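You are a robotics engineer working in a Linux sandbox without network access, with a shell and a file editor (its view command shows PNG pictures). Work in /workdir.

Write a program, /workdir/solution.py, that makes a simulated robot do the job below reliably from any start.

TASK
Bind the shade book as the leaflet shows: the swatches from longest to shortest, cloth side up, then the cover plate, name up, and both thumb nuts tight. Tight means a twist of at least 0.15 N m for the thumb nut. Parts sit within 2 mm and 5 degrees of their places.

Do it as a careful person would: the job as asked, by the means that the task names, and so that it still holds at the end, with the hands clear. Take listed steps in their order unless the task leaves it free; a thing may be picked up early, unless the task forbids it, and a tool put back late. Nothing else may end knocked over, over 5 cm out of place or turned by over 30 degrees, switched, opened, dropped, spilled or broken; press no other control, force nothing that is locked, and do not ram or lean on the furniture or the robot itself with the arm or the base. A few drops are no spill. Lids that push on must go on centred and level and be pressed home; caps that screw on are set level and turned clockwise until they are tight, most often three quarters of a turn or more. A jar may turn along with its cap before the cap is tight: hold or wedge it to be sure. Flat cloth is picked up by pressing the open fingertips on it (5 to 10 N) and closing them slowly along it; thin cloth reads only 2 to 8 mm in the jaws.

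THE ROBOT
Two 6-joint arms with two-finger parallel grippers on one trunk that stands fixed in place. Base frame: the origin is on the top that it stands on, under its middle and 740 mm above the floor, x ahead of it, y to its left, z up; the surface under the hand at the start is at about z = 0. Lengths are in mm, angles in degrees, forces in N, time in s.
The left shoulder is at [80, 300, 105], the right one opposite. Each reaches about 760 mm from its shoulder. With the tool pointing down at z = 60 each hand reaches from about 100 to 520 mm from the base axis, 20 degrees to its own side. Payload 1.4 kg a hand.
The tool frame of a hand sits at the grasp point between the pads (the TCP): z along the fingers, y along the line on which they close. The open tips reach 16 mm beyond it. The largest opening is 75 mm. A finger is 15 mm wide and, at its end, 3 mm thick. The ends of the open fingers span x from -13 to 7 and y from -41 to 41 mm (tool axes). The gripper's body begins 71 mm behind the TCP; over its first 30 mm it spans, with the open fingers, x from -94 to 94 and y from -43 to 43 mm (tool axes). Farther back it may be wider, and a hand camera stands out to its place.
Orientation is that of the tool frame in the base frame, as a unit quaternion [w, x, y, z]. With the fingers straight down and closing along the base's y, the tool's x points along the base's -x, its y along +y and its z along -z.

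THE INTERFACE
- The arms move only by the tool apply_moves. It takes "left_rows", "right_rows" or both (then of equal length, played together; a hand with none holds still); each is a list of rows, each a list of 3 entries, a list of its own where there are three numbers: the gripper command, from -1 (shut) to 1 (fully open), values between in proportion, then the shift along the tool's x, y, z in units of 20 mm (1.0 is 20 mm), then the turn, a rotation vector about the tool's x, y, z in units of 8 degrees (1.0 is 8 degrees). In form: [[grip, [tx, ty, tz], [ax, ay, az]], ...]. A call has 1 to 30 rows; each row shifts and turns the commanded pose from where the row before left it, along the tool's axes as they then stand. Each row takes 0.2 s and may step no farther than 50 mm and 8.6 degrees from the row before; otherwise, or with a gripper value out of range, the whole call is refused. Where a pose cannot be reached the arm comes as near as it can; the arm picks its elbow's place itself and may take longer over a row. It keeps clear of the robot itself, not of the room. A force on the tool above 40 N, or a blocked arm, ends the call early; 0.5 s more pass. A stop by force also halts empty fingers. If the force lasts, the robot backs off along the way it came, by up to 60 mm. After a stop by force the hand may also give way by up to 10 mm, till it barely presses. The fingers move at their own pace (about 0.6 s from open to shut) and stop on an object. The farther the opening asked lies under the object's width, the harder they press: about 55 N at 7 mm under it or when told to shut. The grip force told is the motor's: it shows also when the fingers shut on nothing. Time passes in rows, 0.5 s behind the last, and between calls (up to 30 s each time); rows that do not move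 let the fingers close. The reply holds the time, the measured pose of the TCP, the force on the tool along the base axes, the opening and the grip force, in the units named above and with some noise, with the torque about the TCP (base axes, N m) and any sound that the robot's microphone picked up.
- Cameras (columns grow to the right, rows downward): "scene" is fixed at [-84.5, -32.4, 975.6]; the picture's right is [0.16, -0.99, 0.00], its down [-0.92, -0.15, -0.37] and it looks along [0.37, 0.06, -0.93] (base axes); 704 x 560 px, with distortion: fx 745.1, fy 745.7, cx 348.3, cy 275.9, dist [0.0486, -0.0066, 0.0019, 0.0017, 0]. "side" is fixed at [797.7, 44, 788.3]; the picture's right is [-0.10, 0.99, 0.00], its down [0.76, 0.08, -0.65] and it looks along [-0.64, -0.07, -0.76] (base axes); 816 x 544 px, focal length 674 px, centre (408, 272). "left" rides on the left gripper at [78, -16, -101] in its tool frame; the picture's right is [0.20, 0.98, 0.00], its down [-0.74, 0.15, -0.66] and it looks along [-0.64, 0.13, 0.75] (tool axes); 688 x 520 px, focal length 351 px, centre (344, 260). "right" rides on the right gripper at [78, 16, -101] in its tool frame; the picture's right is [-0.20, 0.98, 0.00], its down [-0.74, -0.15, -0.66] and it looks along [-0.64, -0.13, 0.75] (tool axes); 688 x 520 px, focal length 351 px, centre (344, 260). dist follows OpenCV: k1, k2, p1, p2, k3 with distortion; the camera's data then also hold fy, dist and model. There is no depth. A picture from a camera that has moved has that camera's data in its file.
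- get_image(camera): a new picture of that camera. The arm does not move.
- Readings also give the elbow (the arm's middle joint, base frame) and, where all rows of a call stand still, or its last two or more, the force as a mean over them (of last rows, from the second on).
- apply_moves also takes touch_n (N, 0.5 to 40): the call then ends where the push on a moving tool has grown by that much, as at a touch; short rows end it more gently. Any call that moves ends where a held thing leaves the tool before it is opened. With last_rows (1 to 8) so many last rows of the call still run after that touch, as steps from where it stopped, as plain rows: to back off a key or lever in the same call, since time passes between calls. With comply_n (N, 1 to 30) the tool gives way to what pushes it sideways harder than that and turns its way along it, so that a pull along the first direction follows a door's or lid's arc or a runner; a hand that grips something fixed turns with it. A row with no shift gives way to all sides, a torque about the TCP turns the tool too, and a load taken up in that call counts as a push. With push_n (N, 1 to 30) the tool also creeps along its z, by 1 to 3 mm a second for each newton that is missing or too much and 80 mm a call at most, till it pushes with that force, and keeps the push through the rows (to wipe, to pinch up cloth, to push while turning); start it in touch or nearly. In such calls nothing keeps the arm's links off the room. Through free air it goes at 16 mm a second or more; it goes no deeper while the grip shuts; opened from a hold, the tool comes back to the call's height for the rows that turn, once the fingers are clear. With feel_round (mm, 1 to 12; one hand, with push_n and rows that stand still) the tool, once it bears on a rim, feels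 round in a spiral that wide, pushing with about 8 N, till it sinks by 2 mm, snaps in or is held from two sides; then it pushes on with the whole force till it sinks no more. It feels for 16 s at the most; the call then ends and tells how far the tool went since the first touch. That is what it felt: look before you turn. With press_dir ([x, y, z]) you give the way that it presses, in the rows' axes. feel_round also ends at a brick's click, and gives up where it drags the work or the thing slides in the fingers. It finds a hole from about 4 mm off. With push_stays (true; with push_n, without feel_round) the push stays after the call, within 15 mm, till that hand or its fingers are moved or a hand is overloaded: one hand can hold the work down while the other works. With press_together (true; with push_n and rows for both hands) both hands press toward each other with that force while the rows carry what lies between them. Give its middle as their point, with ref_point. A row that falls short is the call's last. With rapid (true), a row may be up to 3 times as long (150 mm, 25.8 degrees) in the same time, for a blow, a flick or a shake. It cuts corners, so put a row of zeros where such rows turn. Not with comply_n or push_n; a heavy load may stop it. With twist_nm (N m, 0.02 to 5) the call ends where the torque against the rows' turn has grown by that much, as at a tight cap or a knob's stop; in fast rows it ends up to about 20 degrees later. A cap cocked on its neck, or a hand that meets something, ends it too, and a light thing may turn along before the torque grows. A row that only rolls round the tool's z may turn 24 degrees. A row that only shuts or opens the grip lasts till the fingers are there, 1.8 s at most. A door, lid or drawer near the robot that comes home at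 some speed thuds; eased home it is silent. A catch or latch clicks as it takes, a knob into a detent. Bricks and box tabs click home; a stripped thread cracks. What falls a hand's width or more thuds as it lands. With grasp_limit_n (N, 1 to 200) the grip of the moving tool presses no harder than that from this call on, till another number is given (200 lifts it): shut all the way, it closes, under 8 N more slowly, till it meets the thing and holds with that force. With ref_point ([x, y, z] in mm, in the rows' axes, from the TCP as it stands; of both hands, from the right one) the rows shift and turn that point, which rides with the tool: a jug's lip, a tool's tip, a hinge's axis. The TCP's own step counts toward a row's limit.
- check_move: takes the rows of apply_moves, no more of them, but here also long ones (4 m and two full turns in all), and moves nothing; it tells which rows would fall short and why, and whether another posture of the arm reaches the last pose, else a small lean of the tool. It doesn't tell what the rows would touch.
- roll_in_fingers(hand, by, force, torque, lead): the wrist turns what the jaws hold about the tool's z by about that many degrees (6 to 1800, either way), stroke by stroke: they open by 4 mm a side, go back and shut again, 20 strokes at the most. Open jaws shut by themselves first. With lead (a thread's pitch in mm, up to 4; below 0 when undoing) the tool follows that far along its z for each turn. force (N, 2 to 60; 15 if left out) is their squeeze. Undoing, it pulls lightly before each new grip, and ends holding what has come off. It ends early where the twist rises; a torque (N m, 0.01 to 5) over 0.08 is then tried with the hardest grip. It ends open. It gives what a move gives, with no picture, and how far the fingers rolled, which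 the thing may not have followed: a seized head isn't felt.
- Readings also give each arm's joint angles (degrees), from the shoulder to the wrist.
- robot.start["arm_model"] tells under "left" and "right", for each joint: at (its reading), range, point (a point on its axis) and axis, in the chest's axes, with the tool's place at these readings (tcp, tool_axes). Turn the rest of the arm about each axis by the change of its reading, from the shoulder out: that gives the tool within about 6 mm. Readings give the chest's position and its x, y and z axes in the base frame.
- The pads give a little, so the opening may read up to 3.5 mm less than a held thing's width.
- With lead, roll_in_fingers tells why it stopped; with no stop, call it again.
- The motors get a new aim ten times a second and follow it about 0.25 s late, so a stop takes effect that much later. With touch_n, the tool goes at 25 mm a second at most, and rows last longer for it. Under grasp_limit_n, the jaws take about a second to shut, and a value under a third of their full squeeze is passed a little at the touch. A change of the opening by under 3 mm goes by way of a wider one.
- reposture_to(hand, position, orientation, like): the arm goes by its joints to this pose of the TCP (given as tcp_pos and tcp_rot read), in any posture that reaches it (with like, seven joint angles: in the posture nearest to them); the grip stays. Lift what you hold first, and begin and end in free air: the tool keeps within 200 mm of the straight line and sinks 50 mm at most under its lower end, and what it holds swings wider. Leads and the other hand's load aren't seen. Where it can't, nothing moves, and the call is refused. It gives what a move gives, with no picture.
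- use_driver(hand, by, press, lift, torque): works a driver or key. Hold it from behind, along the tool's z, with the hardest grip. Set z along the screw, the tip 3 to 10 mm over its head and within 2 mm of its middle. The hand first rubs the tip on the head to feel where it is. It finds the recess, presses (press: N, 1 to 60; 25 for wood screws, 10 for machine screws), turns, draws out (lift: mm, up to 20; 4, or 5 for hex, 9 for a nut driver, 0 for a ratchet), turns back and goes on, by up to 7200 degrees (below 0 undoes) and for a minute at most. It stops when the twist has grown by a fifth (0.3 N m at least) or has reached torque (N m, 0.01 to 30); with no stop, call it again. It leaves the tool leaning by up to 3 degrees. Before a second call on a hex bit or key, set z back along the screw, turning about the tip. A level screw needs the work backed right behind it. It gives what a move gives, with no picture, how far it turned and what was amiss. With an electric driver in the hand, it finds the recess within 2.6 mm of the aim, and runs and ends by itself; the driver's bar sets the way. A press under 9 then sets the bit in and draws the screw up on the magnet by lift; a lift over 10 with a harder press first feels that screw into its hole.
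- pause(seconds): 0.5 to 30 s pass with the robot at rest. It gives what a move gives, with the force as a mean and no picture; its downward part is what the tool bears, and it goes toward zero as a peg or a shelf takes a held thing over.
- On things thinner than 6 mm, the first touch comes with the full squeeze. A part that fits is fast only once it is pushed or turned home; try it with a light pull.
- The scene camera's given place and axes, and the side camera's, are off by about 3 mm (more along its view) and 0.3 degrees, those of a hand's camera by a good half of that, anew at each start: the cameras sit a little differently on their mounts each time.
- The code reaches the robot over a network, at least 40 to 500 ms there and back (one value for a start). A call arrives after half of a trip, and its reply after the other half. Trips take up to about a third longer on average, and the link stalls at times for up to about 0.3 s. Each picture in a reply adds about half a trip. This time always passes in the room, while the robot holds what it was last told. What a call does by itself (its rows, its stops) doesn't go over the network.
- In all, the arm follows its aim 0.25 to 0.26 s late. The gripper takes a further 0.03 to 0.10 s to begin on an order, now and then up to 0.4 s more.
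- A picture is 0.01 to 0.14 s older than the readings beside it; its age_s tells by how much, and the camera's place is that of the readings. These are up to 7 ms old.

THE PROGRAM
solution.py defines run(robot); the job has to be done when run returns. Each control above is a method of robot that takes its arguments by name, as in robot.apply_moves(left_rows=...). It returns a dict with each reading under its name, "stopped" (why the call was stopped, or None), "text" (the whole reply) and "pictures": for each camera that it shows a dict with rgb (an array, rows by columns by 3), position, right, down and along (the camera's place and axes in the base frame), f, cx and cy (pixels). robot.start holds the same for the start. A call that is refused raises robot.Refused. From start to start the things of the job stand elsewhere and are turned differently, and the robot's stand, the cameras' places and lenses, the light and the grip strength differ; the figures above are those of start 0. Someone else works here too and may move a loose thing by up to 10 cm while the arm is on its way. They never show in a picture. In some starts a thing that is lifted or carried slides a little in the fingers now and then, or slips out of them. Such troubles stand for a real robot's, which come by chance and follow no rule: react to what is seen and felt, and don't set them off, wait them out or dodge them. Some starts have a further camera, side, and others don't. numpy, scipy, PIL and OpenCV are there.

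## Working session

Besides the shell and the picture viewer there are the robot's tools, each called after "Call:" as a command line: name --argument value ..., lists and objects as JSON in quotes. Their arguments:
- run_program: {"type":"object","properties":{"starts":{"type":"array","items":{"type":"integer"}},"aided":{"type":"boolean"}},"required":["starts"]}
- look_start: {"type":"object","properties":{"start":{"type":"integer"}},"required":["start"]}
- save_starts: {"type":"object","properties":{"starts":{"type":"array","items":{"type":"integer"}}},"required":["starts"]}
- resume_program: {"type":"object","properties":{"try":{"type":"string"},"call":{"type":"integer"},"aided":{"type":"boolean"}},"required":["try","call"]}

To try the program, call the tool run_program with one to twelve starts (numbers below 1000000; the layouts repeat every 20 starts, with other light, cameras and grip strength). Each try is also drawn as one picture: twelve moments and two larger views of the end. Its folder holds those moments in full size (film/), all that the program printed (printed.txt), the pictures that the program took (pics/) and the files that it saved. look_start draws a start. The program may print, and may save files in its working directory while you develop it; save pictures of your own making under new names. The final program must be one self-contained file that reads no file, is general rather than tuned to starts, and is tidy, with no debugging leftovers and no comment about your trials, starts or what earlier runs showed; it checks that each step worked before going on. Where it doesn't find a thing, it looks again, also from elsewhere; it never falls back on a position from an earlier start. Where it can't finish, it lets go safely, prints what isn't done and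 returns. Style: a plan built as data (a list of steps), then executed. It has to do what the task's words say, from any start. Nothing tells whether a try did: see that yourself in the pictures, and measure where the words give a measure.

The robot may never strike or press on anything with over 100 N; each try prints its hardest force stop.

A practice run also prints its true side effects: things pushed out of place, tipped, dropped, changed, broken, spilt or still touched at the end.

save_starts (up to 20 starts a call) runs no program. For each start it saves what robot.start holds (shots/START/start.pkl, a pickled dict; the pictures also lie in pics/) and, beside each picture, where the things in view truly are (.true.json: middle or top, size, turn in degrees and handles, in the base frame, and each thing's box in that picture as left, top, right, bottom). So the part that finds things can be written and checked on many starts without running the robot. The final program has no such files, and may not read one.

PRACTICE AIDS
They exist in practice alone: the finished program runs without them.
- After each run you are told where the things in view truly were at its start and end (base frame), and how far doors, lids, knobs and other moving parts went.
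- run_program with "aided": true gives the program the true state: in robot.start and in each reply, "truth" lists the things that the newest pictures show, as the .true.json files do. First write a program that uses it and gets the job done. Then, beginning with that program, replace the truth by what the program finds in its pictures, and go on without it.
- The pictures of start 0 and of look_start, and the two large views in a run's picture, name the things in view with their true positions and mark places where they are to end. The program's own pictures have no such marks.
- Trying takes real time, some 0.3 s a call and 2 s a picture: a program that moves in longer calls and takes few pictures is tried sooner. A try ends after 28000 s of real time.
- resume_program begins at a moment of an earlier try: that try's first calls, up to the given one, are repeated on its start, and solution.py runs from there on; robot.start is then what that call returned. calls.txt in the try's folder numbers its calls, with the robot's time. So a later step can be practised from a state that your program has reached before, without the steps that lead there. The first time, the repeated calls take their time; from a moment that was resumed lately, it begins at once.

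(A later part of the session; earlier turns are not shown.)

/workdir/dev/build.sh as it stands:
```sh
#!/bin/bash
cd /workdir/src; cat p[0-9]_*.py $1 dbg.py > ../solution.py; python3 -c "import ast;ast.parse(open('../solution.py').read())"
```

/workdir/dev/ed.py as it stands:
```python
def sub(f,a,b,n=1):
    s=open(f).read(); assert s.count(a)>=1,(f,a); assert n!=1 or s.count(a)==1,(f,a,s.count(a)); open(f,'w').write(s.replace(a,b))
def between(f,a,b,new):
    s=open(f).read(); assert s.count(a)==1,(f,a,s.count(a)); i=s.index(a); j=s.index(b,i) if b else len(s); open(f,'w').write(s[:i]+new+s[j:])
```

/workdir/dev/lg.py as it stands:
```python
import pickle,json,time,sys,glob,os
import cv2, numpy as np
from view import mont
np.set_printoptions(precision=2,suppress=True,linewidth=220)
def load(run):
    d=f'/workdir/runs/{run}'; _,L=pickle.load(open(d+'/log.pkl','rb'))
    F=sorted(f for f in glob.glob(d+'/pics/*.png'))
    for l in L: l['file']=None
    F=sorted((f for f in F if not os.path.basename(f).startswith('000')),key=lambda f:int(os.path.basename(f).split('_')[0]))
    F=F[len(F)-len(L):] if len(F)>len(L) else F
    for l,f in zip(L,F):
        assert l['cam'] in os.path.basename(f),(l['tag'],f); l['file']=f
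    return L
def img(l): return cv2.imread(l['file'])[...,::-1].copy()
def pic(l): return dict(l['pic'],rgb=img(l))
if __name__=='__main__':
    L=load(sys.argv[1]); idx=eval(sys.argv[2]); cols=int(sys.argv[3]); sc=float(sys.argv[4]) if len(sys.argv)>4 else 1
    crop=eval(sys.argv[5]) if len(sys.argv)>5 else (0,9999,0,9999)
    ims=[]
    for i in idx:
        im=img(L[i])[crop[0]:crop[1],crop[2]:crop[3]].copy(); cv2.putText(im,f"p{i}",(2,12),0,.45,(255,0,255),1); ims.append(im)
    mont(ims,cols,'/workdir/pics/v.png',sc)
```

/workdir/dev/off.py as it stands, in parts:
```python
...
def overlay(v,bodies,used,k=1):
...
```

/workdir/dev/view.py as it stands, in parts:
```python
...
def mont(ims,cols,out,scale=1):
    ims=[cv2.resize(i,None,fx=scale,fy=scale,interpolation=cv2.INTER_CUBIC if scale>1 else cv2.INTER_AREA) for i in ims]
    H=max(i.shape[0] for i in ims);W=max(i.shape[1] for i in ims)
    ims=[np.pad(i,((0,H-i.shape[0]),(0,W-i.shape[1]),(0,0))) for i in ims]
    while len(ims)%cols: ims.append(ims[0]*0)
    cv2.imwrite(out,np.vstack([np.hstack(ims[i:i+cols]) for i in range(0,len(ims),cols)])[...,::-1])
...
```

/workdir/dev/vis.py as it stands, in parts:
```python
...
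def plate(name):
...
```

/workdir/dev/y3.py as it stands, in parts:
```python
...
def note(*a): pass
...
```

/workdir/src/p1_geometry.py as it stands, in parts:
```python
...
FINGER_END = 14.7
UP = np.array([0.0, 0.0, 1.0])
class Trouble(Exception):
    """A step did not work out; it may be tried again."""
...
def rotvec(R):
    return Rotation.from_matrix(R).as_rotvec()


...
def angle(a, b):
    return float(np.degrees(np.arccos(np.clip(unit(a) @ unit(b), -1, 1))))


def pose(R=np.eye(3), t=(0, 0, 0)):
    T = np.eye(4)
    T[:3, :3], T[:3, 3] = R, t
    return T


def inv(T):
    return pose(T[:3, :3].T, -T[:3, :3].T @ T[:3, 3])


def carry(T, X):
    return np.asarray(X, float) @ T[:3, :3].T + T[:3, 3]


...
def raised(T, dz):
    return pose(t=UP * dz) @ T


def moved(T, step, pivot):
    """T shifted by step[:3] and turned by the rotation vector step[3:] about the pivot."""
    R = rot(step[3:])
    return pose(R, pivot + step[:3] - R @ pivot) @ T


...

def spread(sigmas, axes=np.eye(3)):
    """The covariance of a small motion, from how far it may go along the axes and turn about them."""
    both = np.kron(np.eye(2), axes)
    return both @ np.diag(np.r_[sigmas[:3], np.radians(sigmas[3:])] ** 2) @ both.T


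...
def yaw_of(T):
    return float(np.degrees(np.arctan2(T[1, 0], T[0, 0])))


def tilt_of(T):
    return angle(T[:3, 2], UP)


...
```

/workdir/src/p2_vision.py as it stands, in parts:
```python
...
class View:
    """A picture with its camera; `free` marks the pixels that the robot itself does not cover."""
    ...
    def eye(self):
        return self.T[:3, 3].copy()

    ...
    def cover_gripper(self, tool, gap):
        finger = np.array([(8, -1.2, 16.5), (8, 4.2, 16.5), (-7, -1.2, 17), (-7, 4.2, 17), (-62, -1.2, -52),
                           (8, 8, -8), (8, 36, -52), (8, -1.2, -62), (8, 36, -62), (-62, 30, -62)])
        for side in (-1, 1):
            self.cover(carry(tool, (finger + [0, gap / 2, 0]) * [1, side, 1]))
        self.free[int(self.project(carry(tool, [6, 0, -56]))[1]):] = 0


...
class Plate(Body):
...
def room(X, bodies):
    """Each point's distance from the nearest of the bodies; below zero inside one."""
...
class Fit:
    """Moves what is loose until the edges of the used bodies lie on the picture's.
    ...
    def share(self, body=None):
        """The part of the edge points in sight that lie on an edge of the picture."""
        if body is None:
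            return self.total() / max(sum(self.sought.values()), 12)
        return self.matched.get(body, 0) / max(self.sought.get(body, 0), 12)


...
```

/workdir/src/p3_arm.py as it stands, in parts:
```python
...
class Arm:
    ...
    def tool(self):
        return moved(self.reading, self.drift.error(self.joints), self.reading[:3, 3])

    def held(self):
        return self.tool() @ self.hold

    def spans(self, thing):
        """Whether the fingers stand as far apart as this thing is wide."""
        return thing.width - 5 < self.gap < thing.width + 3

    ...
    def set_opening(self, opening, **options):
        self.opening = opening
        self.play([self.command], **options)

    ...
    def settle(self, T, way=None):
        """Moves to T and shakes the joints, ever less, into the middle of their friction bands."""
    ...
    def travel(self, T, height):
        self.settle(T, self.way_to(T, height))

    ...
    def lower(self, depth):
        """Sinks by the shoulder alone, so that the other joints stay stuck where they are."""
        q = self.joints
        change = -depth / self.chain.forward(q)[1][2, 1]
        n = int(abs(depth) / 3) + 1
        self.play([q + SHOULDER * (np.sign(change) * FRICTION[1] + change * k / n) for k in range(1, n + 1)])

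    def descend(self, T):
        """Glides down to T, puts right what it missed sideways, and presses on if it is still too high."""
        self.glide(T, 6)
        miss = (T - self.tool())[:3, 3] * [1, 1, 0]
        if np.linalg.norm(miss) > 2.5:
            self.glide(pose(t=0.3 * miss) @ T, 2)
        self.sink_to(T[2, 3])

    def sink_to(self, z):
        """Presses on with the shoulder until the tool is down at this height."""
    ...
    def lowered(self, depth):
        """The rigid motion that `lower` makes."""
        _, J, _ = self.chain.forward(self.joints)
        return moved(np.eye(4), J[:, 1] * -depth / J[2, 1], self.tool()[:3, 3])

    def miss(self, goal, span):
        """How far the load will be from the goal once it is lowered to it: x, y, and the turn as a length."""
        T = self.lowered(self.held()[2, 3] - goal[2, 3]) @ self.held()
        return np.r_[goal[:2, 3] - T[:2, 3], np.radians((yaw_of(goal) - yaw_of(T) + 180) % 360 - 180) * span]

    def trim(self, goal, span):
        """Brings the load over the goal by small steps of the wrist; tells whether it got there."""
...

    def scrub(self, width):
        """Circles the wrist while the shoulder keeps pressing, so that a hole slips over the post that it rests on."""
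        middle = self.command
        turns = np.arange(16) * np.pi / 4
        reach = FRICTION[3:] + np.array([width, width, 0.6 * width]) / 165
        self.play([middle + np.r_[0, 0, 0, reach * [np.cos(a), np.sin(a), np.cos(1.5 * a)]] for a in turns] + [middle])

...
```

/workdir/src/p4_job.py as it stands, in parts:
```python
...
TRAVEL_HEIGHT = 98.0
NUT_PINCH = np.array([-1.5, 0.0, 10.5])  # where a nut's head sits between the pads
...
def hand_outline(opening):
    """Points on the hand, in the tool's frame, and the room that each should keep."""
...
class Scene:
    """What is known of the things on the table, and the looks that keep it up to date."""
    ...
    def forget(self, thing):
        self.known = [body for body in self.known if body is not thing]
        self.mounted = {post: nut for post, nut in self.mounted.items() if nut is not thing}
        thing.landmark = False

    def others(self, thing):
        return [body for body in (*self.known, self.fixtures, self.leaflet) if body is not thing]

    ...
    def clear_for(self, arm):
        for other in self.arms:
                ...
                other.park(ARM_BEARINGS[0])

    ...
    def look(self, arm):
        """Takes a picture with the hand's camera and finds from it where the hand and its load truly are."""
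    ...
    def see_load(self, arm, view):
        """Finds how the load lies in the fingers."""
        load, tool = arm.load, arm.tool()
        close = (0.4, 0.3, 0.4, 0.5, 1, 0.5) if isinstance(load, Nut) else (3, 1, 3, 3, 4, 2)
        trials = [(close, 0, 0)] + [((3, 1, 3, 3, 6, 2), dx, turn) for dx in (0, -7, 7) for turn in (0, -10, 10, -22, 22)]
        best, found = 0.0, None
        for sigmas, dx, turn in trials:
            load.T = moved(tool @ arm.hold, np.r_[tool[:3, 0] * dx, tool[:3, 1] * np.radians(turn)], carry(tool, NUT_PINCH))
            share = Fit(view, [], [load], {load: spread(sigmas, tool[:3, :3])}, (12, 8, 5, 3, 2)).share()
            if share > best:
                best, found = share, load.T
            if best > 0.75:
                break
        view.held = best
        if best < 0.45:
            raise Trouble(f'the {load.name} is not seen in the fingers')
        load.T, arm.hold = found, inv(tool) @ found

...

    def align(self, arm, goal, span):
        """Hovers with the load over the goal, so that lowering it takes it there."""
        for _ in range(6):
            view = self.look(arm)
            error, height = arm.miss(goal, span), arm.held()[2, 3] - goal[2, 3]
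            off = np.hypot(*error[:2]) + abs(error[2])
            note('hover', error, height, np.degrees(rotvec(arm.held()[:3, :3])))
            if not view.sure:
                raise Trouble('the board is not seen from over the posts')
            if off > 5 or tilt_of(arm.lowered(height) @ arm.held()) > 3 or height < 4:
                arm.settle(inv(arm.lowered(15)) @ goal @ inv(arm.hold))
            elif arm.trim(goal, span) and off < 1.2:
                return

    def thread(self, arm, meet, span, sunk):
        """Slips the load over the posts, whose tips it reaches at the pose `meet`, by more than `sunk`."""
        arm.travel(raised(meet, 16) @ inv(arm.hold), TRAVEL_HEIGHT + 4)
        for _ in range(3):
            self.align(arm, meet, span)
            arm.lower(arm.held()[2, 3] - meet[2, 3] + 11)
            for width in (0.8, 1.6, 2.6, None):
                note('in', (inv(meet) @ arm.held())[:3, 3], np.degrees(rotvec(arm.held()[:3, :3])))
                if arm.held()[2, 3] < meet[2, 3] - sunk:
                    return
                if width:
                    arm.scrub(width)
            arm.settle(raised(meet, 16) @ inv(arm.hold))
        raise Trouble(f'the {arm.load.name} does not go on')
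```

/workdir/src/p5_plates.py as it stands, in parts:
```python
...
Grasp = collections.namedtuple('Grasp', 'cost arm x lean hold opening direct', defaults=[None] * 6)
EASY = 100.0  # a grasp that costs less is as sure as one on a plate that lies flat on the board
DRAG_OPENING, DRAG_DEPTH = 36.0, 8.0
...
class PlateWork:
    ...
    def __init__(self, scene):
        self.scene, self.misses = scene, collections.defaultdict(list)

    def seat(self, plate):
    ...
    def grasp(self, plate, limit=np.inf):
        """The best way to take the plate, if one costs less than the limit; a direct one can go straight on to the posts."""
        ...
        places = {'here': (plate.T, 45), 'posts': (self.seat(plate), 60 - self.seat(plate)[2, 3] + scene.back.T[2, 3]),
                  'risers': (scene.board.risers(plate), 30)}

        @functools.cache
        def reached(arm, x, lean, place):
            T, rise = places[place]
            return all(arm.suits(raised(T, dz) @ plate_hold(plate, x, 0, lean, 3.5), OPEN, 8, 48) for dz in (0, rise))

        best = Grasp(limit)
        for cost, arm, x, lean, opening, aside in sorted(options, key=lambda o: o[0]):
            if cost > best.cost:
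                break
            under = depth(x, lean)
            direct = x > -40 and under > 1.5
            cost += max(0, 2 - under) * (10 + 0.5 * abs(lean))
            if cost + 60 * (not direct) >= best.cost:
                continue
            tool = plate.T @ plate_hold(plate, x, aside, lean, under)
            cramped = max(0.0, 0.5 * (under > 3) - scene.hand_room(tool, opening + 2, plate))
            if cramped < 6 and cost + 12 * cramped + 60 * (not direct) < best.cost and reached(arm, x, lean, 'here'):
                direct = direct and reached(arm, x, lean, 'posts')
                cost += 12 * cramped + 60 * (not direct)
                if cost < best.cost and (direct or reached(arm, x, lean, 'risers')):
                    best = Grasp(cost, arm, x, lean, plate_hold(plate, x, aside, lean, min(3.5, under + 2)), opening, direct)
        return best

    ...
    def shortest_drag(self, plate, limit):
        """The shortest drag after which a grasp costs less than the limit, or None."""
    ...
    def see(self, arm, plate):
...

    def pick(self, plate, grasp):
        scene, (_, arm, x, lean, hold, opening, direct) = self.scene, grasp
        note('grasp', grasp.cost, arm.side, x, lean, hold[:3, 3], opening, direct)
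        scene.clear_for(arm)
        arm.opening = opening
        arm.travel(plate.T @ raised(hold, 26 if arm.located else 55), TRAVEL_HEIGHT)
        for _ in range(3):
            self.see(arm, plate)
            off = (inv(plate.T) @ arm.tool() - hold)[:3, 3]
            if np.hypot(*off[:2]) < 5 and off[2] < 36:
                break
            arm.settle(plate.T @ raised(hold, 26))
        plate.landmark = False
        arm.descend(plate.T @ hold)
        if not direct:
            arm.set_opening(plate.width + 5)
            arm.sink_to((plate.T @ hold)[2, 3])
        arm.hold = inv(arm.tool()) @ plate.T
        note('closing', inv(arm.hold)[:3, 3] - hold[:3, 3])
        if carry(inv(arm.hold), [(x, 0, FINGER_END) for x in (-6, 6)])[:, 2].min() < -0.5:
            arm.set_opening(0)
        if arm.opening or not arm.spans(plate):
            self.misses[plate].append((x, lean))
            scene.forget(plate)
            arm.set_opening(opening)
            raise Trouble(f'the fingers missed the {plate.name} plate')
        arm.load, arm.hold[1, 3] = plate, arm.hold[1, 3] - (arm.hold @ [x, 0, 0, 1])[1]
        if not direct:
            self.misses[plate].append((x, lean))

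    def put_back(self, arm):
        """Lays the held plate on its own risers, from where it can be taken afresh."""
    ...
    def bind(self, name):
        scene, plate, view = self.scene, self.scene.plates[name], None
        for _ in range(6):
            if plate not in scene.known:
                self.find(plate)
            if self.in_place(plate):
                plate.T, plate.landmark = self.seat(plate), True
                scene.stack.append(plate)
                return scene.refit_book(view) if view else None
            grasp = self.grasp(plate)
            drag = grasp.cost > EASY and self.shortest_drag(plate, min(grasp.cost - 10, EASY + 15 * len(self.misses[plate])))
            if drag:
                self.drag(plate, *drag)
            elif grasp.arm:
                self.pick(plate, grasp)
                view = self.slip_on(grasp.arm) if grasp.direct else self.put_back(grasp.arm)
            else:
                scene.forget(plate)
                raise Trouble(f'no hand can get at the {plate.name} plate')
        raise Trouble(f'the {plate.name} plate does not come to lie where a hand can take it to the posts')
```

```bash
cd /workdir/src; cat p6_nuts.py
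```

```text
# ---------------------------------------------------------------- the nuts

TIGHT = 0.25  # N m beyond the arm's friction, which leaves a margin over the 0.15 that are asked for
BEARING, SEATED, JAMMED = 0.08, 0.35, 0.65  # N m: the nut meets the cover; a long stroke is broken off; a short one is
TWIST_PER_DEGREE = 0.005  # how fast the twist grows once a nut bears on the cover
STROKE, SHORT_STROKE = 120.0, 30.0
NUT_OPENING = 42.0
LEANS = (-44.0, 48.0)  # how far the hand can lean either way with its fingertips on the board
PINCHES = np.array([(x, 0, z) for x in np.arange(-9.5, 7, 2) for z in np.arange(8.5, 17, 2)])


def pinching(point, heading, lean):
    R = hand_axes(heading, lean)
    return pose(R, point - R @ NUT_PINCH)


def bite(pinches, axis):
    """How far within the pads' outline a nut's rim lies, at each of these places between them."""
    x, _, z = (pinches + np.array([-4.5, -2, 0, 2, 4.5])[:, None, None] * axis).T
    return np.sort(np.min([FINGER_END - z, 5.5 - x, 0.77 * (x + 6.3 + 0.82 * (FINGER_END - z))], 0))[:, -2]


class NutWork:
    """Takes a nut from wherever it lies, stands it upright if need be, and screws it on a post."""

    def __init__(self, scene):
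        self.scene = scene

    def tip(self, post):
        return carry(self.scene.back.T, [POSTS[post], 0, POST_HEIGHT])

    def loose(self):
        return [body for body in self.scene.known if isinstance(body, Nut) and body not in self.scene.mounted.values()]

    def rays(self, view):
        """The rays to those brass patches that may be loose nuts, with the places that they point at and their sizes."""
        scene, found = self.scene, []
        yellow = scene.plates['yellow']
        strip = carry(yellow.T, list(itertools.product((yellow.tail - 3, yellow.tail + 25), (-31, 31), (-3, 1))))
        for ray, area in brass_blobs(view, strip):
            points = on_ray(view.eye, ray, np.arange(66.0, 8, -1)[:, None])
            point = points[(room(points - UP * NUT_BOTTOM, [scene.fixtures, scene.board, scene.back, *scene.stack]) < 0.5).argmax()]
            size = area * (np.linalg.norm(point - view.eye) / view.f[0]) ** 2
            if (90 < size < 1400 and TABLE[0] < point[0] < TABLE[1] and TABLE[2] < point[1] < TABLE[3]
                    and not hidden(point[None], view.eye, [scene.leaflet])[0]
                    and all(np.linalg.norm(np.cross(self.tip(post) - view.eye, ray)) > (17 if post in scene.mounted else 8 * (size < 250))
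                            for post in POSTS)):
                found.append((ray, point, size))
        return found

    def made_out(self, view, nut):
        """Fits the nut in a close picture; tells whether it is there."""
        before = nut.T
        for ray, _, _ in sorted(self.rays(view), key=lambda r: np.linalg.norm(r[1] - before[:3, 3]))[:2]:
            share = fit_nut(view, nut, ray, [body for body in self.scene.others(nut) if not isinstance(body, Nut)])
            note('nut', share, nut.T[:3, 3], tilt_of(nut.T), bearing_of(nut.T[:3, 2]))
            if share > 0.55:
                for twin in self.loose():
                    if twin is not nut and np.linalg.norm((twin.T - nut.T)[:3, 3]) < 14:
                        self.scene.forget(twin)
                return True
        nut.T = before
        return False

    def find(self):
        """Gives a loose nut that has been made out from close by."""
        scene = self.scene
        for view in scene.searching():
            for nut in self.loose():
                scene.forget(nut)
            for _, point, size in sorted(self.rays(view), key=lambda f: abs(f[2] - 480))[:3]:
                note('nut spot', point, size)
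                scene.known.append(Nut())
                scene.known[-1].T = level(*point)
            for nut in self.loose():
                if any(self.made_out(close, nut) for close in itertools.islice(scene.close_views(nut.T[:3, 3], 70), 2)):
                    return nut
                scene.forget(nut)
        raise Trouble('no loose nut is in sight')

    def see(self, arm, nut):
        if not self.made_out(self.scene.look(arm), nut) and not any(
                self.made_out(close, nut) for close in itertools.islice(self.scene.close_views(nut.T[:3, 3], 70), 1)):
            self.scene.forget(nut)
            raise Trouble('the nut is not where it was')

    def sweeps(self, post):
        """For each arm and lean that can turn a nut on this post: the headings at which a stroke starts and ends."""
        point, found = self.tip(post) + UP * 14, {}
        for arm in self.scene.arms:
            bearing = bearing_of(point[:2] - arm.chain.foot)
            for lean in (15, 20, 25, 30):
                ends = []
                for sign in (1, -1):
                    q, end = None, 0
                    for turn in range(0, int(STROKE / 2) + 11, 10):
                        q = arm.solve(pinching(point, bearing + sign * turn, lean), q)
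                        if q is None or q[2] < np.radians(45):
                            break
                        end = min(turn, STROKE / 2)
                    ends.append(bearing + sign * end)
                if ends[0] - ends[1] >= 0.8 * STROKE:
                    found[arm, lean] = ends
        if not found:
            raise Trouble(f'no hand reaches the {post} post')
        note('sweeps', post, [(a.side, l, round(e[0] - e[1])) for (a, l), e in found.items()])
        return found

    def attitudes(self, nut, sweeps):
        """The hands' attitudes that put the pads on the nut's rim, with their costs: regrips cost the most."""
        point, axis, tilt = nut.T[:3, 3], nut.T[:3, 2], tilt_of(nut.T)
        for arm in self.scene.arms:
            bearing, distance = bearing_of(point[:2] - arm.chain.foot), np.linalg.norm(point[:2] - arm.chain.foot)
            for heading in bearing_of(axis) * (tilt % 175 > 5) + np.arange(0, 360, 15) if distance < 600 else ():
                turn = abs((heading - bearing + 180) % 360 - 180)
                for bank, lean in itertools.product((0, -12, 12, -24, 24), (-40, -32, -22, -10, 5, 15, 20, 25, 30, 38, 45)):
                    R = rot(UP * np.radians(heading)) @ rot([np.radians(bank), 0, 0]) @ hand_axes(0, lean)
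                    skew, upright = abs(90 - angle(R[:, 1], axis)), lean_for(inv(pose(R)) @ nut.T)
                    left = abs(upright - np.clip(upright, *LEANS))
                    regrips = 0 if tilt < 12 and (arm, lean) in sweeps else 1 + (left > 26) + (left > 101)
                    if skew < 26 and turn < 140:
                        yield (100 * regrips + 1.5 * (left - 45 * (regrips - 1)) * (0 < regrips < 3) + 1.5 * skew + 0.5 * abs(bank)
                               + 0.1 * turn + 0.3 * abs(lean - 10) + 0.3 * max(0.0, distance - 430), arm, R)

    def hover(self, arm, nut, tool, opening):
        """The pose from which the hand comes down to the nut most freely, or None."""
        options = []
        for slant in (0, 15, -15, 30, -30, 45, -45, 60, -60):
            way = rot(tool[:3, 1] * np.radians(slant)) @ -tool[:3, 2]
            if way[2] > 0.65:
                free = self.scene.hand_room(tool, opening + 2, nut, np.outer((6, 12, 20), way)).min()
                options.append((min(free, 6) - 0.01 * abs(slant), pose(t=32 * way) @ tool))
        options = [T for free, T in sorted(options, key=lambda o: -o[0]) if free > 0]
        return next((T for need in (SELF_ROOM, 5) for T in options if arm.suits(T, opening, need)), None)

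    def pinches(self, arm, nut, R):
        """For each opening, the best pose in the attitude R that has the nut between the pads, with its cost."""
        tool = pose(R, nut.T[:3, 3] - R @ NUT_PINCH)
        depth = bite(PINCHES, R.T @ nut.T[:3, 2])
        shifts, depth = (NUT_PINCH - PINCHES[depth > 1.5]) @ R.T, depth[depth > 1.5]
        cost = 6 * np.maximum(0, 5.5 - depth) + np.linalg.norm(shifts, axis=1) + sum(
            25 + 40 * (np.linalg.norm(rotvec(R @ missed.T)) < 0.4) for by, missed in nut.misses if by is arm)
        q = arm.chain.solve(tool)
        for opening in (NUT_OPENING, 35.0) if q is not None else ():
            own = arm.self_room(q, opening, shifts)
            if own.max() > -4:
                free, aside = self.scene.hand_room(tool, opening + 2, nut, np.vstack([shifts, shifts + 3 * UP])).reshape(2, -1)
                total = np.where((own > -4) & (free > 0), cost + 2 * (NUT_OPENING - opening) + 5 * np.maximum(0, 2 - free)
                                 + 5 * np.maximum(0, 5 - aside) + 10 * np.maximum(0, SELF_ROOM - own), np.inf)
                if total.min() < np.inf:
                    yield total.min(), pose(t=shifts[total.argmin()]) @ tool, opening

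    def grasp(self, nut, sweeps):
        """The best way to take the nut: the arm, the tool's pose, the pose to come from, and the opening."""
        queue = sorted((cost, i, 0.0, arm, R) for i, (cost, arm, R) in enumerate(self.attitudes(nut, sweeps)))
        refused = []
        while queue:
            cost, i, opening, arm, tool = heapq.heappop(queue)
            if refused.count(arm) > 15:
                continue
            if not opening:
                for more, T, opening in self.pinches(arm, nut, tool):
                    heapq.heappush(queue, (cost + more, i, opening, arm, T))
            elif arm.suits(tool, opening, -6):
                hover = self.hover(arm, nut, tool, opening)
                if hover is None:
                    continue
                self.scene.clear_for(arm)
                arm.opening = opening
                with contextlib.suppress(Trouble):
                    if arm.reaches(arm.way_to(hover, TRAVEL_HEIGHT) + [arm.joints_for(T) for T in (tool, raised(tool, -7))]):
                        note('grasp', cost, arm.side, tool[:3, 3], 'lean', lean_for(inv(tool)), 'heading', heading_of(tool), 'bank', 90 - angle(tool[:3, 1], UP), 'pinch', carry(inv(tool), nut.T[:3, 3]), opening, 'own', arm.self_room(arm.joints_for(tool)), 'free', self.scene.hand_room(tool, opening + 2, nut), 'hover', (inv(tool) @ hover)[:3, 3])
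                        return arm, tool, hover, opening
                    refused.append(arm)
        raise Trouble('no hand can get at the nut')

    def pick(self, nut, sweeps):
        scene = self.scene
        for _ in range(5):
            arm, tool, hover, opening = self.grasp(nut, sweeps)
            planned, step = nut.T, motion(arm.tool(), hover, hover[:3, 3])
            arm.travel(hover, TRAVEL_HEIGHT * (np.linalg.norm(step * [1, 1, 0, 90, 90, 90]) > 30))
            hover = arm.tool()
            self.see(arm, nut)
            if (angle(planned[:3, 2], nut.T[:3, 2]) < 12 and np.linalg.norm((nut.T - planned)[:3, 3]) < 5
                    and np.linalg.norm((arm.tool() - hover)[:3, 3]) < 15):
                break
        else:
            raise Trouble('the nut cannot be made out for sure')
        tool[:3, 3] += (nut.T - planned)[:3, 3]
        arm.descend(tool)
        hold = inv(arm.tool()) @ nut.T
        note('closing', hold[:3, 3] - carry(inv(tool), nut.T[:3, 3]))
        if bite(hold[None, :3, 3], hold[:3, 2])[0] > 0.5:
            arm.set_opening(0)
        if arm.opening or not arm.spans(nut):
            nut.misses.append((arm, tool[:3, :3]))
            arm.opening = opening
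            arm.glide(hover, 12)
            self.see(arm, nut)
            return None
        arm.load, arm.hold = nut, pose(hand_axes(0, lean_for(hold)).T, hold[:3, 3] * [1, 0, 1])
        arm.glide(raised(arm.tool(), 14), 7)
        scene.look(arm)
        return arm

    def berth(self, arm):
        """The tool's pose that sets the held nut down on the board as upright as can be, where it can be taken again."""
        scene, nut, upright = self.scene, arm.load, lean_for(arm.hold)
        spots = carry(scene.board.T, [(x, y, 0) for x in range(-120, 121, 20) for y in range(-280, 281, 20)])
        ring = np.array([(r * np.cos(a), r * np.sin(a), 6) for a in np.arange(16) * np.pi / 8 for r in (17, 34)])
        spots = sorted((p for p in spots if room(p + ring, scene.others(nut)).min() > 4),
                       key=lambda p: max(np.linalg.norm(p[:2] - a.chain.foot) for a in scene.arms)
                       + abs(np.linalg.norm(p[:2] - arm.chain.foot) - 280) + 0.3 * abs(p[0] - scene.board.T[0, 3]))
        for lean, spot, turn in itertools.product(np.clip(upright, *LEANS) * np.array([1, 0.92, 0.8, 0.5]), spots, (0, -45, 45, -85, 85)):
            heading = bearing_of(spot[:2] - arm.chain.foot) + turn
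            tool = pose(hand_axes(heading, lean))
            tool[:3, 3] = spot + UP * Nut.rest(tilt_of(tool @ arm.hold)) - (tool @ arm.hold)[:3, 3]
            poses = [tool] + [pinching(spot + UP * NUT_RADIUS, heading, -35 * np.sign(lean))] * int(abs(upright - lean) > 45)
            if (all(scene.hand_room(raised(T, 3), NUT_OPENING + 2, nut) > 0 for T in poses)
                    and all(arm.suits(raised(T, dz), NUT_OPENING, SELF_ROOM) for T in poses for dz in (0, 25))):
                return tool
        raise Trouble('there is no free spot for the nut')

    def put_back(self, arm):
        scene, nut, tool = self.scene, arm.load, self.berth(arm)
        arm.travel(raised(tool, 22), TRAVEL_HEIGHT)
        scene.look(arm)
        tool[2, 3] += BOARD_TOP + Nut.rest(tilt_of(tool @ arm.hold)) - (tool @ arm.hold)[2, 3]
        arm.descend(raised(tool, -1))
        note('set down', arm.held()[:3, 3], tilt_of(arm.held()))
        nut.T, nut.misses = arm.held(), []
        arm.let_go(32)
        self.see(arm, nut)

    def fetch(self, nut, sweeps):
        """Gives the arm that ends holding the nut upright, in a way that suits the post."""
        for _ in range(8):
            arm = self.pick(nut, sweeps)
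            if arm:
                if (any(arm is a and abs(lean - lean_for(arm.hold)) < 6 for a, lean in sweeps)
                        and bite(arm.hold[None, :3, 3], arm.hold[:3, 2])[0] > 3):
                    return arm
                self.put_back(arm)
        raise Trouble('the nut does not come to stand upright')

    def start(self, arm, post):
        """Sets the held nut on the post and gives it its first turn."""
        tip = self.tip(post)
        heading = bearing_of(tip[:2] - arm.chain.foot)
        arm.hold = pose(hand_axes(0, lean_for(arm.hold)).T, arm.hold[:3, 3])
        self.scene.thread(arm, level(*tip + UP * (NUT_BOTTOM - 1), heading), 0, 1.5)
        self.scene.mounted[post], arm.load = arm.load, None
        arm.swivel(tip + UP * 1, arm.hold[:3, 3], lean_for(arm.hold), heading_of(arm.tool()), heading - 45, 0)
        note('started', arm.held()[:3, 3] - tip)
        arm.let_go(28)

    def height(self, arm, post):
        """Looks how far the nut on the post stands over the cover; None where the picture does not tell."""
        scene, nut, view = self.scene, self.scene.mounted[post], self.scene.look(arm)
        scene.refit_book(view)
        seat, trials = carry(scene.stack[-1].T, [POSTS[post], 0, NUT_BOTTOM]), []
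        for dz in (0, 4.5, 10):
            nut.T = level(*seat + UP * dz)
            share = Fit(view, scene.known, [nut], {nut: spread((0.6, 0.6, 3, 1, 1, 1))}, (8, 5, 3, 2)).share()
            trials.append((share, nut.T))
        share, T = max(trials, key=lambda t: t[0])
        note('on post', share, T[:3, 3] - seat, tilt_of(T))
        nut.T = level(*seat + UP * 2)
        return T[2, 3] - seat[2] if share > 0.45 else None

    def tighten(self, post, sweeps):
        """Turns the nut down, stroke by stroke, until the wrist feels it tight."""
        scene, nut = self.scene, self.scene.mounted[post]
        (arm, lean), (start, end) = max(sweeps.items(), key=lambda s: s[1][0] - s[1][1] - s[0][1]
                                        - 0.05 * np.linalg.norm(self.tip(post)[:2] - s[0][0].chain.foot) + 10 * (not s[0][0].parked))
        scene.clear_for(arm)
        arm.opening = NUT_OPENING
        arm.travel(raised(pinching(self.tip(post), start, lean), 30), TRAVEL_HEIGHT)
        self.height(arm, post)
        point, bias = self.tip(post) + UP * 2, np.zeros(3)
        arm.descend(pinching(point, start, lean))
        for _ in range(32):
            before, turn, limit = nut.twist, start - end, SEATED
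            if before > BEARING:
                turn, limit = SHORT_STROKE + max(0.0, TIGHT - before) / TWIST_PER_DEGREE, JAMMED
            try:
                arm.swivel(point + bias * [0.5, 0.5, 1], NUT_PINCH, lean, start, start - turn, 0, slack=np.inf, twist_nm=limit)
                nut.twist = arm.torque[2] - np.median(nut.torques)
                nut.torques.append(arm.torque[2])
            except Stopped as stop:
                if 'torque' not in str(stop):
                    raise
                nut.twist = limit
            if not arm.spans(nut):
                scene.forget(nut)
                raise Trouble(f'the fingers find no nut on the {post} post')
            nut.turned += start - heading_of(arm.tool())
            note('stroke', nut.turned, nut.twist, arm.torque, arm.gap, carry(arm.tool(), NUT_PINCH) - point, bias, np.degrees(arm.command - arm.joints))
            if nut.twist > TIGHT and before > TIGHT / 2:
                arm.let_go(30)
                height = self.height(arm, post)
                if nut.turned < 1700 and (height is None or height > 2):
                    raise Trouble(f'the {post} nut is stuck above the cover')
                return
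            arm.swivel(point + bias, NUT_PINCH, lean, heading_of(arm.tool()), start, NUT_OPENING)
            bias -= 0.5 * np.clip(carry(arm.tool(), NUT_PINCH) - point, -4, 4)
        raise Trouble(f'the {post} nut does not get tight')

    def fasten(self, post):
        scene, sweeps = self.scene, self.sweeps(post)
        while post not in scene.mounted:
            nut = self.find()
            under = [p for p in POSTS if p not in scene.mounted and np.linalg.norm((nut.T[:3, 3] - self.tip(p))[:2]) < 9]
            if under and tilt_of(nut.T) < 15:
                scene.mounted[under[0]] = nut
            else:
                self.start(self.fetch(nut, sweeps), post)
        self.tighten(post, sweeps)
```

```bash
cd /workdir/src; mkdir -p old/v20; cp p*.py old/v20/; cat ../dev/y9.py; PYTHONPATH=../dev python3 - <<'E'
from ed import *
sub('p1_geometry.py','''def spread(sigmas, axes=np.eye(3)):
    """The covariance of a small motion, from how far it may go along the axes and turn about them."""
    both = np.kron(np.eye(2), axes)
''','''def spread(sigmas, axes=np.eye(3), lever=(0, 0, 0)):
    """The covariance of a small motion, from how far it may go along the axes and turn about them, at a lever's end."""
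    both = np.kron(np.eye(2), axes)
    both[:3, 3:] = np.cross(axes.T, lever).T
''')
sub('p4_job.py','''            share = Fit(view, [], [load], {load: spread(sigmas, tool[:3, :3])}, (12, 8, 5, 3, 2)).share()
''','''            share = Fit(view, [], [load], {load: spread(sigmas, tool[:3, :3], load.pivot - pinch)}, (12, 8, 5, 3, 2)).share()
''')
sub('p4_job.py','''        load, tool = arm.load, arm.tool()
''','''        load, tool, pinch = arm.load, arm.tool(), carry(arm.tool(), NUT_PINCH)
''')
sub('p4_job.py',"np.radians(turn)], carry(tool, NUT_PINCH))","np.radians(turn)], pinch)")
between('p4_job.py','    def align(self, arm, goal, span):','    def thread(','''    def align(self, arm, goal, span):
        """Hovers with the load over the goal, so that lowering it takes it there."""
        for _ in range(6):
            if not self.look(arm).sure:
                raise Trouble('the board is not seen from over the posts')
            if arm.poise(goal, span, 15):
                return

''')
sub('p3_arm.py','''    def scrub(self, width):''','''    def poise(self, goal, span, rise):
        """Gets nearer to where `lower` takes the load to the goal; tells whether it is there, with next to no move."""
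        error, height = self.miss(goal, span), self.held()[2, 3] - goal[2, 3]
        off = np.hypot(*error[:2]) + abs(error[2])
        note('hover', error, height, np.degrees(rotvec(self.held()[:3, :3] @ goal[:3, :3].T)))
        if off > 5 or angle((self.lowered(height) @ self.held())[:3, 2], goal[:3, 2]) > 3 or not rise - 11 < height < rise + 20:
            self.settle(inv(self.lowered(rise)) @ goal @ inv(self.hold))
            return False
        return self.trim(goal, span) and off < 1.2

    def scrub(self, width):''')
between('p5_plates.py','    def pick(self, plate, grasp):','    def put_back(','''    def straddle(self, arm, plate, hold):
        """Brings the open fingers down on both sides of a plate that lies with room around it."""
        for _ in range(3):
            self.see(arm, plate)
            off = (inv(plate.T) @ arm.tool() - hold)[:3, 3]
            if np.hypot(*off[:2]) < 5 and off[2] < 36:
                break
            arm.settle(plate.T @ raised(hold, 26))
        arm.descend(plate.T @ hold)

    def ease_over(self, arm, plate, hold):
        """Does the same for a plate that lies awkwardly: the fingertips come down true, and close in while they press on."""
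        arm.hold = pose(t=UP * FINGER_END)
        for _ in range(5):
            self.see(arm, plate)
            if arm.poise(plate.T @ hold @ arm.hold, 15, 24):
                break
        arm.lower(arm.held()[2, 3] - (plate.T @ hold @ arm.hold)[2, 3] + 1)
        for spare in (9, 5, 2):
            arm.set_opening(plate.width + spare)
            note('easing', spare, (inv(plate.T) @ arm.tool() - hold)[:3, 3], arm.gap)
            arm.sink_to((plate.T @ hold)[2, 3])

    def pick(self, plate, grasp):
        scene, (cost, arm, x, lean, hold, opening, direct) = self.scene, grasp
        note('grasp', cost, arm.side, x, lean, hold[:3, 3], opening, direct, 'tilt', tilt_of(plate.T))
        scene.clear_for(arm)
        arm.opening = opening
        arm.travel(raised(plate.T @ hold, 26 if arm.located else 55), TRAVEL_HEIGHT)
        (self.straddle if direct and tilt_of(plate.T) < 8 else self.ease_over)(arm, plate, hold)
        plate.landmark, arm.hold = False, inv(arm.tool()) @ plate.T
        note('closing', inv(arm.hold)[:3, 3] - hold[:3, 3])
        if carry(inv(arm.hold), [(dx, 0, FINGER_END) for dx in (-6, 6)])[:, 2].min() < -0.5:
            arm.set_opening(0)
        missed = arm.opening or not arm.spans(plate)
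        if missed or not direct:
            self.misses[plate].append((x, lean))
        if missed:
            scene.forget(plate)
            arm.set_opening(opening)
            raise Trouble(f'the fingers missed the {plate.name} plate')
        pinch, along = carry(arm.hold, [x, 0, 0]), arm.hold[:3, 0]
        arm.load, arm.hold = plate, moved(arm.hold, np.r_[0, -pinch[1], 0, np.cross(along, along * [1, 0, 1])], pinch)

''')
sub('p5_plates.py','''        best = Grasp(limit)
''','''        best, loose = Grasp(limit), [p for p in scene.others(plate) if isinstance(p, Plate) and p not in scene.stack]
''')
sub('p5_plates.py','''            cramped = max(0.0, 0.5''','''            cost += 45 * (room(carry(raised(tool, -4), hand_outline(opening)[0]), loose).min() < 0)
            cramped = max(0.0, 0.5''')
sub('p5_plates.py',"EASY = 100.0  # a grasp that costs less is as sure as one on a plate that lies flat on the board","EASY = 140.0  # a grasp that costs less is tried before the plate is dragged to a better place")
sub('p5_plates.py','''            drag = grasp.cost > EASY and self.shortest_drag(plate, min(grasp.cost - 10, EASY + 15 * len(self.misses[plate])))
            if drag:
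''','''            drag = grasp.cost > EASY + 25 * self.drags[plate] and self.shortest_drag(plate, min(grasp.cost - 20, EASY))
            if drag:
                self.drags[plate] += 1
''')
sub('p5_plates.py',"        self.scene, self.misses = scene, collections.defaultdict(list)\n","        self.scene, self.misses, self.drags = scene, collections.defaultdict(list), collections.Counter()\n")
E
../dev/build.sh; ls ../runs | tail -15
```

```text
from off import *
ims=[]
for run,p in(('020_start93',12),('020_start96',25)):
    L=load(run); l=L[p]; v=View(pic(l)); v.T=l['T']; tool=l['tool']; v.cover_gripper(tool,l['gap'])
    b=Plate(l['load']); b.T=tool@l['hold']; print(inv(l['hold'])[:3,3],np.degrees(rotvec(b.T[:3,:3])),carry(b.T,[b.middle,0,-1.5]),[(t['centre'],t['yaw'],t['tilt']) for t in L[p]['truth'] if t['name'].startswith(l['load'])])
    ims.append(overlay(v,[],[b]))
    f=Fit(v,[],[b],{b:spread((3,1,3,3,4,2),tool[:3,:3])},(12,8,5,3,2)); print(f.share(),f.step); ims.append(overlay(v,[],[b]))
mont(ims,2,'/workdir/pics/v.png',1)
018_start99
019_start80
019_start81
019_start82
019_start83
019_start84
019_start85
019_start86
019_start87
020_start48
020_start93
020_start94
020_start95
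020_start96
020_start97
```

```bash
cd /workdir/src; PYTHONPATH=../dev python3 - <<'E'
from ed import *
sub('p5_plates.py','''            arm.settle(plate.T @ raised(hold, 26))
        arm.descend''','''            arm.settle(plate.T @ raised(hold, 26))
        plate.landmark = False
        arm.descend''')
sub('p5_plates.py','''                break
        arm.lower(arm.held()''','''                break
        plate.landmark = False
        arm.lower(arm.held()''')
sub('p5_plates.py',"        plate.landmark, arm.hold = False, inv(arm.tool()) @ plate.T\n","        arm.hold = inv(arm.tool()) @ plate.T\n")
E
../dev/build.sh; cd ../dev; cat off.py | head -40; cat > z1.py <<'E'
from off import *
for run,p in(('020_start93',12),('020_start96',25)):
    L=load(run); l=L[p]; v=View(pic(l)); v.T=l['T']; tool=l['tool']; v.cover_gripper(tool,l['gap'])
    for fix in (0,1):
        hold=l['hold'].copy(); x=inv(hold)[0,3]
        if fix:
            pinch, along = carry(hold, [x, 0, 0]), hold[:3, 0]
            hold=moved(hold, np.r_[0, -pinch[1], 0, np.cross(along, along * [1, 0, 1])], pinch)
        b=Plate(l['load']); b.T=tool@hold; pinch=carry(tool,NUT_PINCH)
        f=Fit(v,[],[b],{b:spread((3,1,3,3,4,2),tool[:3,:3],b.pivot-pinch)},(12,8,5,3,2)); print(run,fix,hold[1,0],f.share(),f.step, yaw_of(b.T))
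E
python3 z1.py
```

```text
from lg import *
exec(''.join(open(f).read() for f in sorted(glob.glob('/workdir/src/p[0-9]_*.py'))))
def note(*a): print(*[round(float(x),2) if isinstance(x,float) else x for x in a])
def overlay(v,bodies,used,k=1):
    im=cv2.resize(v.rgb.astype(np.uint8),None,fx=k,fy=k,interpolation=cv2.INTER_CUBIC)
    for b in used:
        E=visible_edges(v,b,bodies)
        if len(E):
            U,N,W=find_edges(v,b,E,3); u=v.project(carry(b.T,E[:,:3])); r=np.abs(((u-U)*N).sum(1))
            for p,w,rr in zip(u,W,r): cv2.circle(im,tuple(((p+.5)*k-.5).round().astype(int).tolist()),1,(0,255,0) if w>.2 and rr<1.1 else (255,0,0),-1)
    return im
020_start93 0 -0.0008965428192895132 0.9645624505746279 [-0.31  7.18  3.27 -0.04 -0.02  0.04] 2.445833498883097
020_start93 1 -4.804209694524039e-10 0.9641282547618566 [-0.31  7.05  3.21 -0.04 -0.02  0.04] 2.4454014105591004
020_start96 0 0.013322117903986616 0.5657613601374174 [ 0.02  0.1  -0.04 -0.    0.    0.  ] 4.25823527279385
020_start96 1 1.5763464926798923e-06 0.5399143860854396 [ 1.06  0.72 -0.26 -0.01 -0.01  0.01] 4.2243328119900925
```

```bash
cd /workdir/dev; cat > z1.py <<'E'
from off import *
for run,p in(('020_start93',12),('020_start96',25)):
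    L=load(run); l=L[p]; v=View(pic(l)); v.T=l['T']; tool=l['tool']; v.cover_gripper(tool,l['gap'])
    print([(t['centre'],t['yaw'],t['tilt']) for t in L[p]['truth'] if t['name'].startswith(l['load'])])
    for yaw in (0,-3,3):
      for sig in((3,1,3,3,4,2),(3,1,3,5,6,4)):
        hold=l['hold'].copy(); x=inv(hold)[0,3]
        pinch, along = carry(hold, [x, 0, 0]), hold[:3, 0]
        hold=moved(hold, np.r_[0, -pinch[1], 0, np.cross(along, along * [1, 0, 1])], pinch)
        b=Plate(l['load']); pinch=carry(tool,NUT_PINCH); b.T=moved(tool@hold,np.r_[0,0,0,UP*np.radians(yaw)],pinch)
        f=Fit(v,[],[b],{b:spread(sig,tool[:3,:3],b.pivot-pinch)},(12,8,5,3,2)); print(run,yaw,f.share(),f.step[:3],np.degrees(f.step[3:]), yaw_of(b.T), tilt_of(b.T),carry(b.T,[b.middle,0,-1.5]))
E
python3 z1.py
```

```text
[([252.0, -62.0, 96.0], -87.0, 20)]
020_start93 0 0.9641282547618566 [-0.31  7.05  3.21] [-2.54 -1.16  2.48] 2.4454014105591004 20.289776720070257 [258.22 -58.63  95.8 ]
020_start93 0 0.9548311279145486 [-0.32  7.06  3.21] [-2.61 -1.15  2.48] 2.4465814338540057 20.224022260600805 [258.21 -58.61  95.81]
020_start93 -3 0.9541009886916823 [ 0.07 15.46  3.16] [-2.58 -1.1   5.46] 2.422644545970657 20.286517165265725 [258.29 -58.64  95.74]
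020_start93 -3 0.9640211107448017 [ 0.03 15.52  3.21] [-2.64 -1.1   5.47] 2.4412068798014914 20.22110599823284 [258.25 -58.61  95.79]
020_start93 3 0.9639547275635048 [-0.17 -1.4   3.21] [-2.52 -1.22 -0.51] 2.4550835225491157 20.278022603582993 [258.21 -58.62  95.8 ]
020_start93 3 0.9634149982459352 [-0.16 -1.41  3.21] [-2.58 -1.23 -0.52] 2.445624013168292 20.223768645350095 [258.22 -58.61  95.8 ]
[([241.0, 82.0, 87.0], -85.0, 18)]
020_start96 0 0.5399143860854396 [ 1.06  0.72 -0.26] [-0.51 -0.39  0.64] 4.2243328119900925 21.702398061308827 [239.95  86.08 101.35]
020_start96 0 0.49500406861570967 [ 0.71  1.47 -1.23] [-4.05 -0.04  0.14] 4.269313716368732 24.73064518370107 [239.49  86.69 101.06]
020_start96 -3 0.544193432775853 [ 0.88  7.77 -0.22] [-0.65 -0.5   3.6 ] 4.204411567816175 21.87866883553724 [240.13  86.12 101.25]
020_start96 -3 0.5809866227131366 [0.11 8.47 0.47] [-4.38 -0.54  3.02] 4.233235176696213 25.269225839692584 [239.34  86.69 102.11]
020_start96 3 0.5559828036834126 [ 1.29 -6.3  -0.29] [-0.46 -0.07 -2.31] 4.261287146286041 21.49828550217883 [239.42  86.02 101.69]
020_start96 3 0.4859243974216179 [ 1.51 -5.53 -1.21] [-4.02 -0.23 -2.87] 4.257327587492304 24.746840620163887 [239.61  86.7  100.99]
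```

```bash
cd /workdir/dev; cat > z1.py <<'E'
from off import *
import types
ims=[]
for run,p in(('020_start93',12),('020_start96',25)):
    L=load(run); l=L[p]; v=View(pic(l)); v.T=l['T']; tool=l['tool']; v.cover_gripper(tool,l['gap'])
    print([(t['centre'],t['yaw'],t['tilt']) for t in L[p]['truth'] if t['name'].startswith(l['load'])])
    b=Plate(l['load']); arm=types.SimpleNamespace(load=b,hold=l['hold'].copy(),tool=lambda:tool)
    Scene.see_load(None,arm,v); print(v.held,yaw_of(b.T),tilt_of(b.T),carry(b.T,[b.middle,0,-1.5]),inv(arm.hold)[:3,3],inv(l['hold'])[:3,3]); ims.append(overlay(v,[],[b]))
mont(ims,2,'/workdir/pics/v.png',1)
E
python3 z1.py
```

```text
[([252.0, -62.0, 96.0], -87.0, 20)]
0.9645624505746279 2.445833498883097 20.291134154614802 [258.22 -58.62  95.81] [-165.54    0.03    6.14] [-165.67    0.1     6.24]
[([241.0, 82.0, 87.0], -85.0, 18)]
0.9363316107637194 4.81881727532122 17.87493431622702 [238.84  86.56  87.36] [-139.82    0.53    8.82] [-139.66    1.42    5.47]
```

View /workdir/pics/v.png

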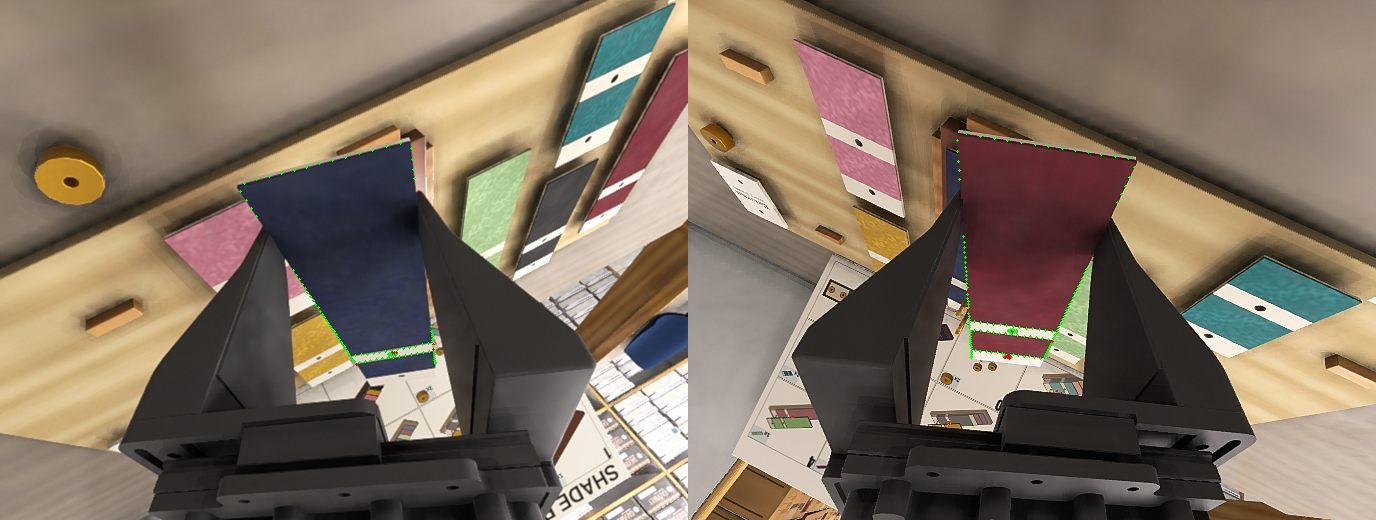

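```bash
cd /workdir; dev/build.sh; tail -3 solution.py; cat summ.py | head -40
```

```text
    except Exception: _tb.print_exc(file=_OUT); print('CRASH',_tb.format_exc()[-200:])
    note('real',_time.time()-t,'cpu',_time.process_time())
    _pk.dump((_MOVES,_LOG),open('log.pkl','wb'))
import json,pickle,glob
for s in range(20):
    d=pickle.load(open(f'shots/{s}/start.pkl','rb'))
    P=d['pictures']
    t=json.load(open(f'shots/{s}/pics/000_scene.true.json'))['things']
    print('==',s,list(P), d['left_tcp_pos'], d['right_tcp_pos'], P['scene']['position'], P['scene']['rgb'].shape, P['scene']['f'], P['left']['rgb'].shape,P['left']['f'],d['chest position'])
    print('   '+'; '.join(f"{x['name'].replace(' swatch','').replace('shade book ','')} {[int(c) for c in x['centre']]} {x['size'][1]:.0f} {x['yaw']:.0f}/{x['tilt']}" for x in t))
```

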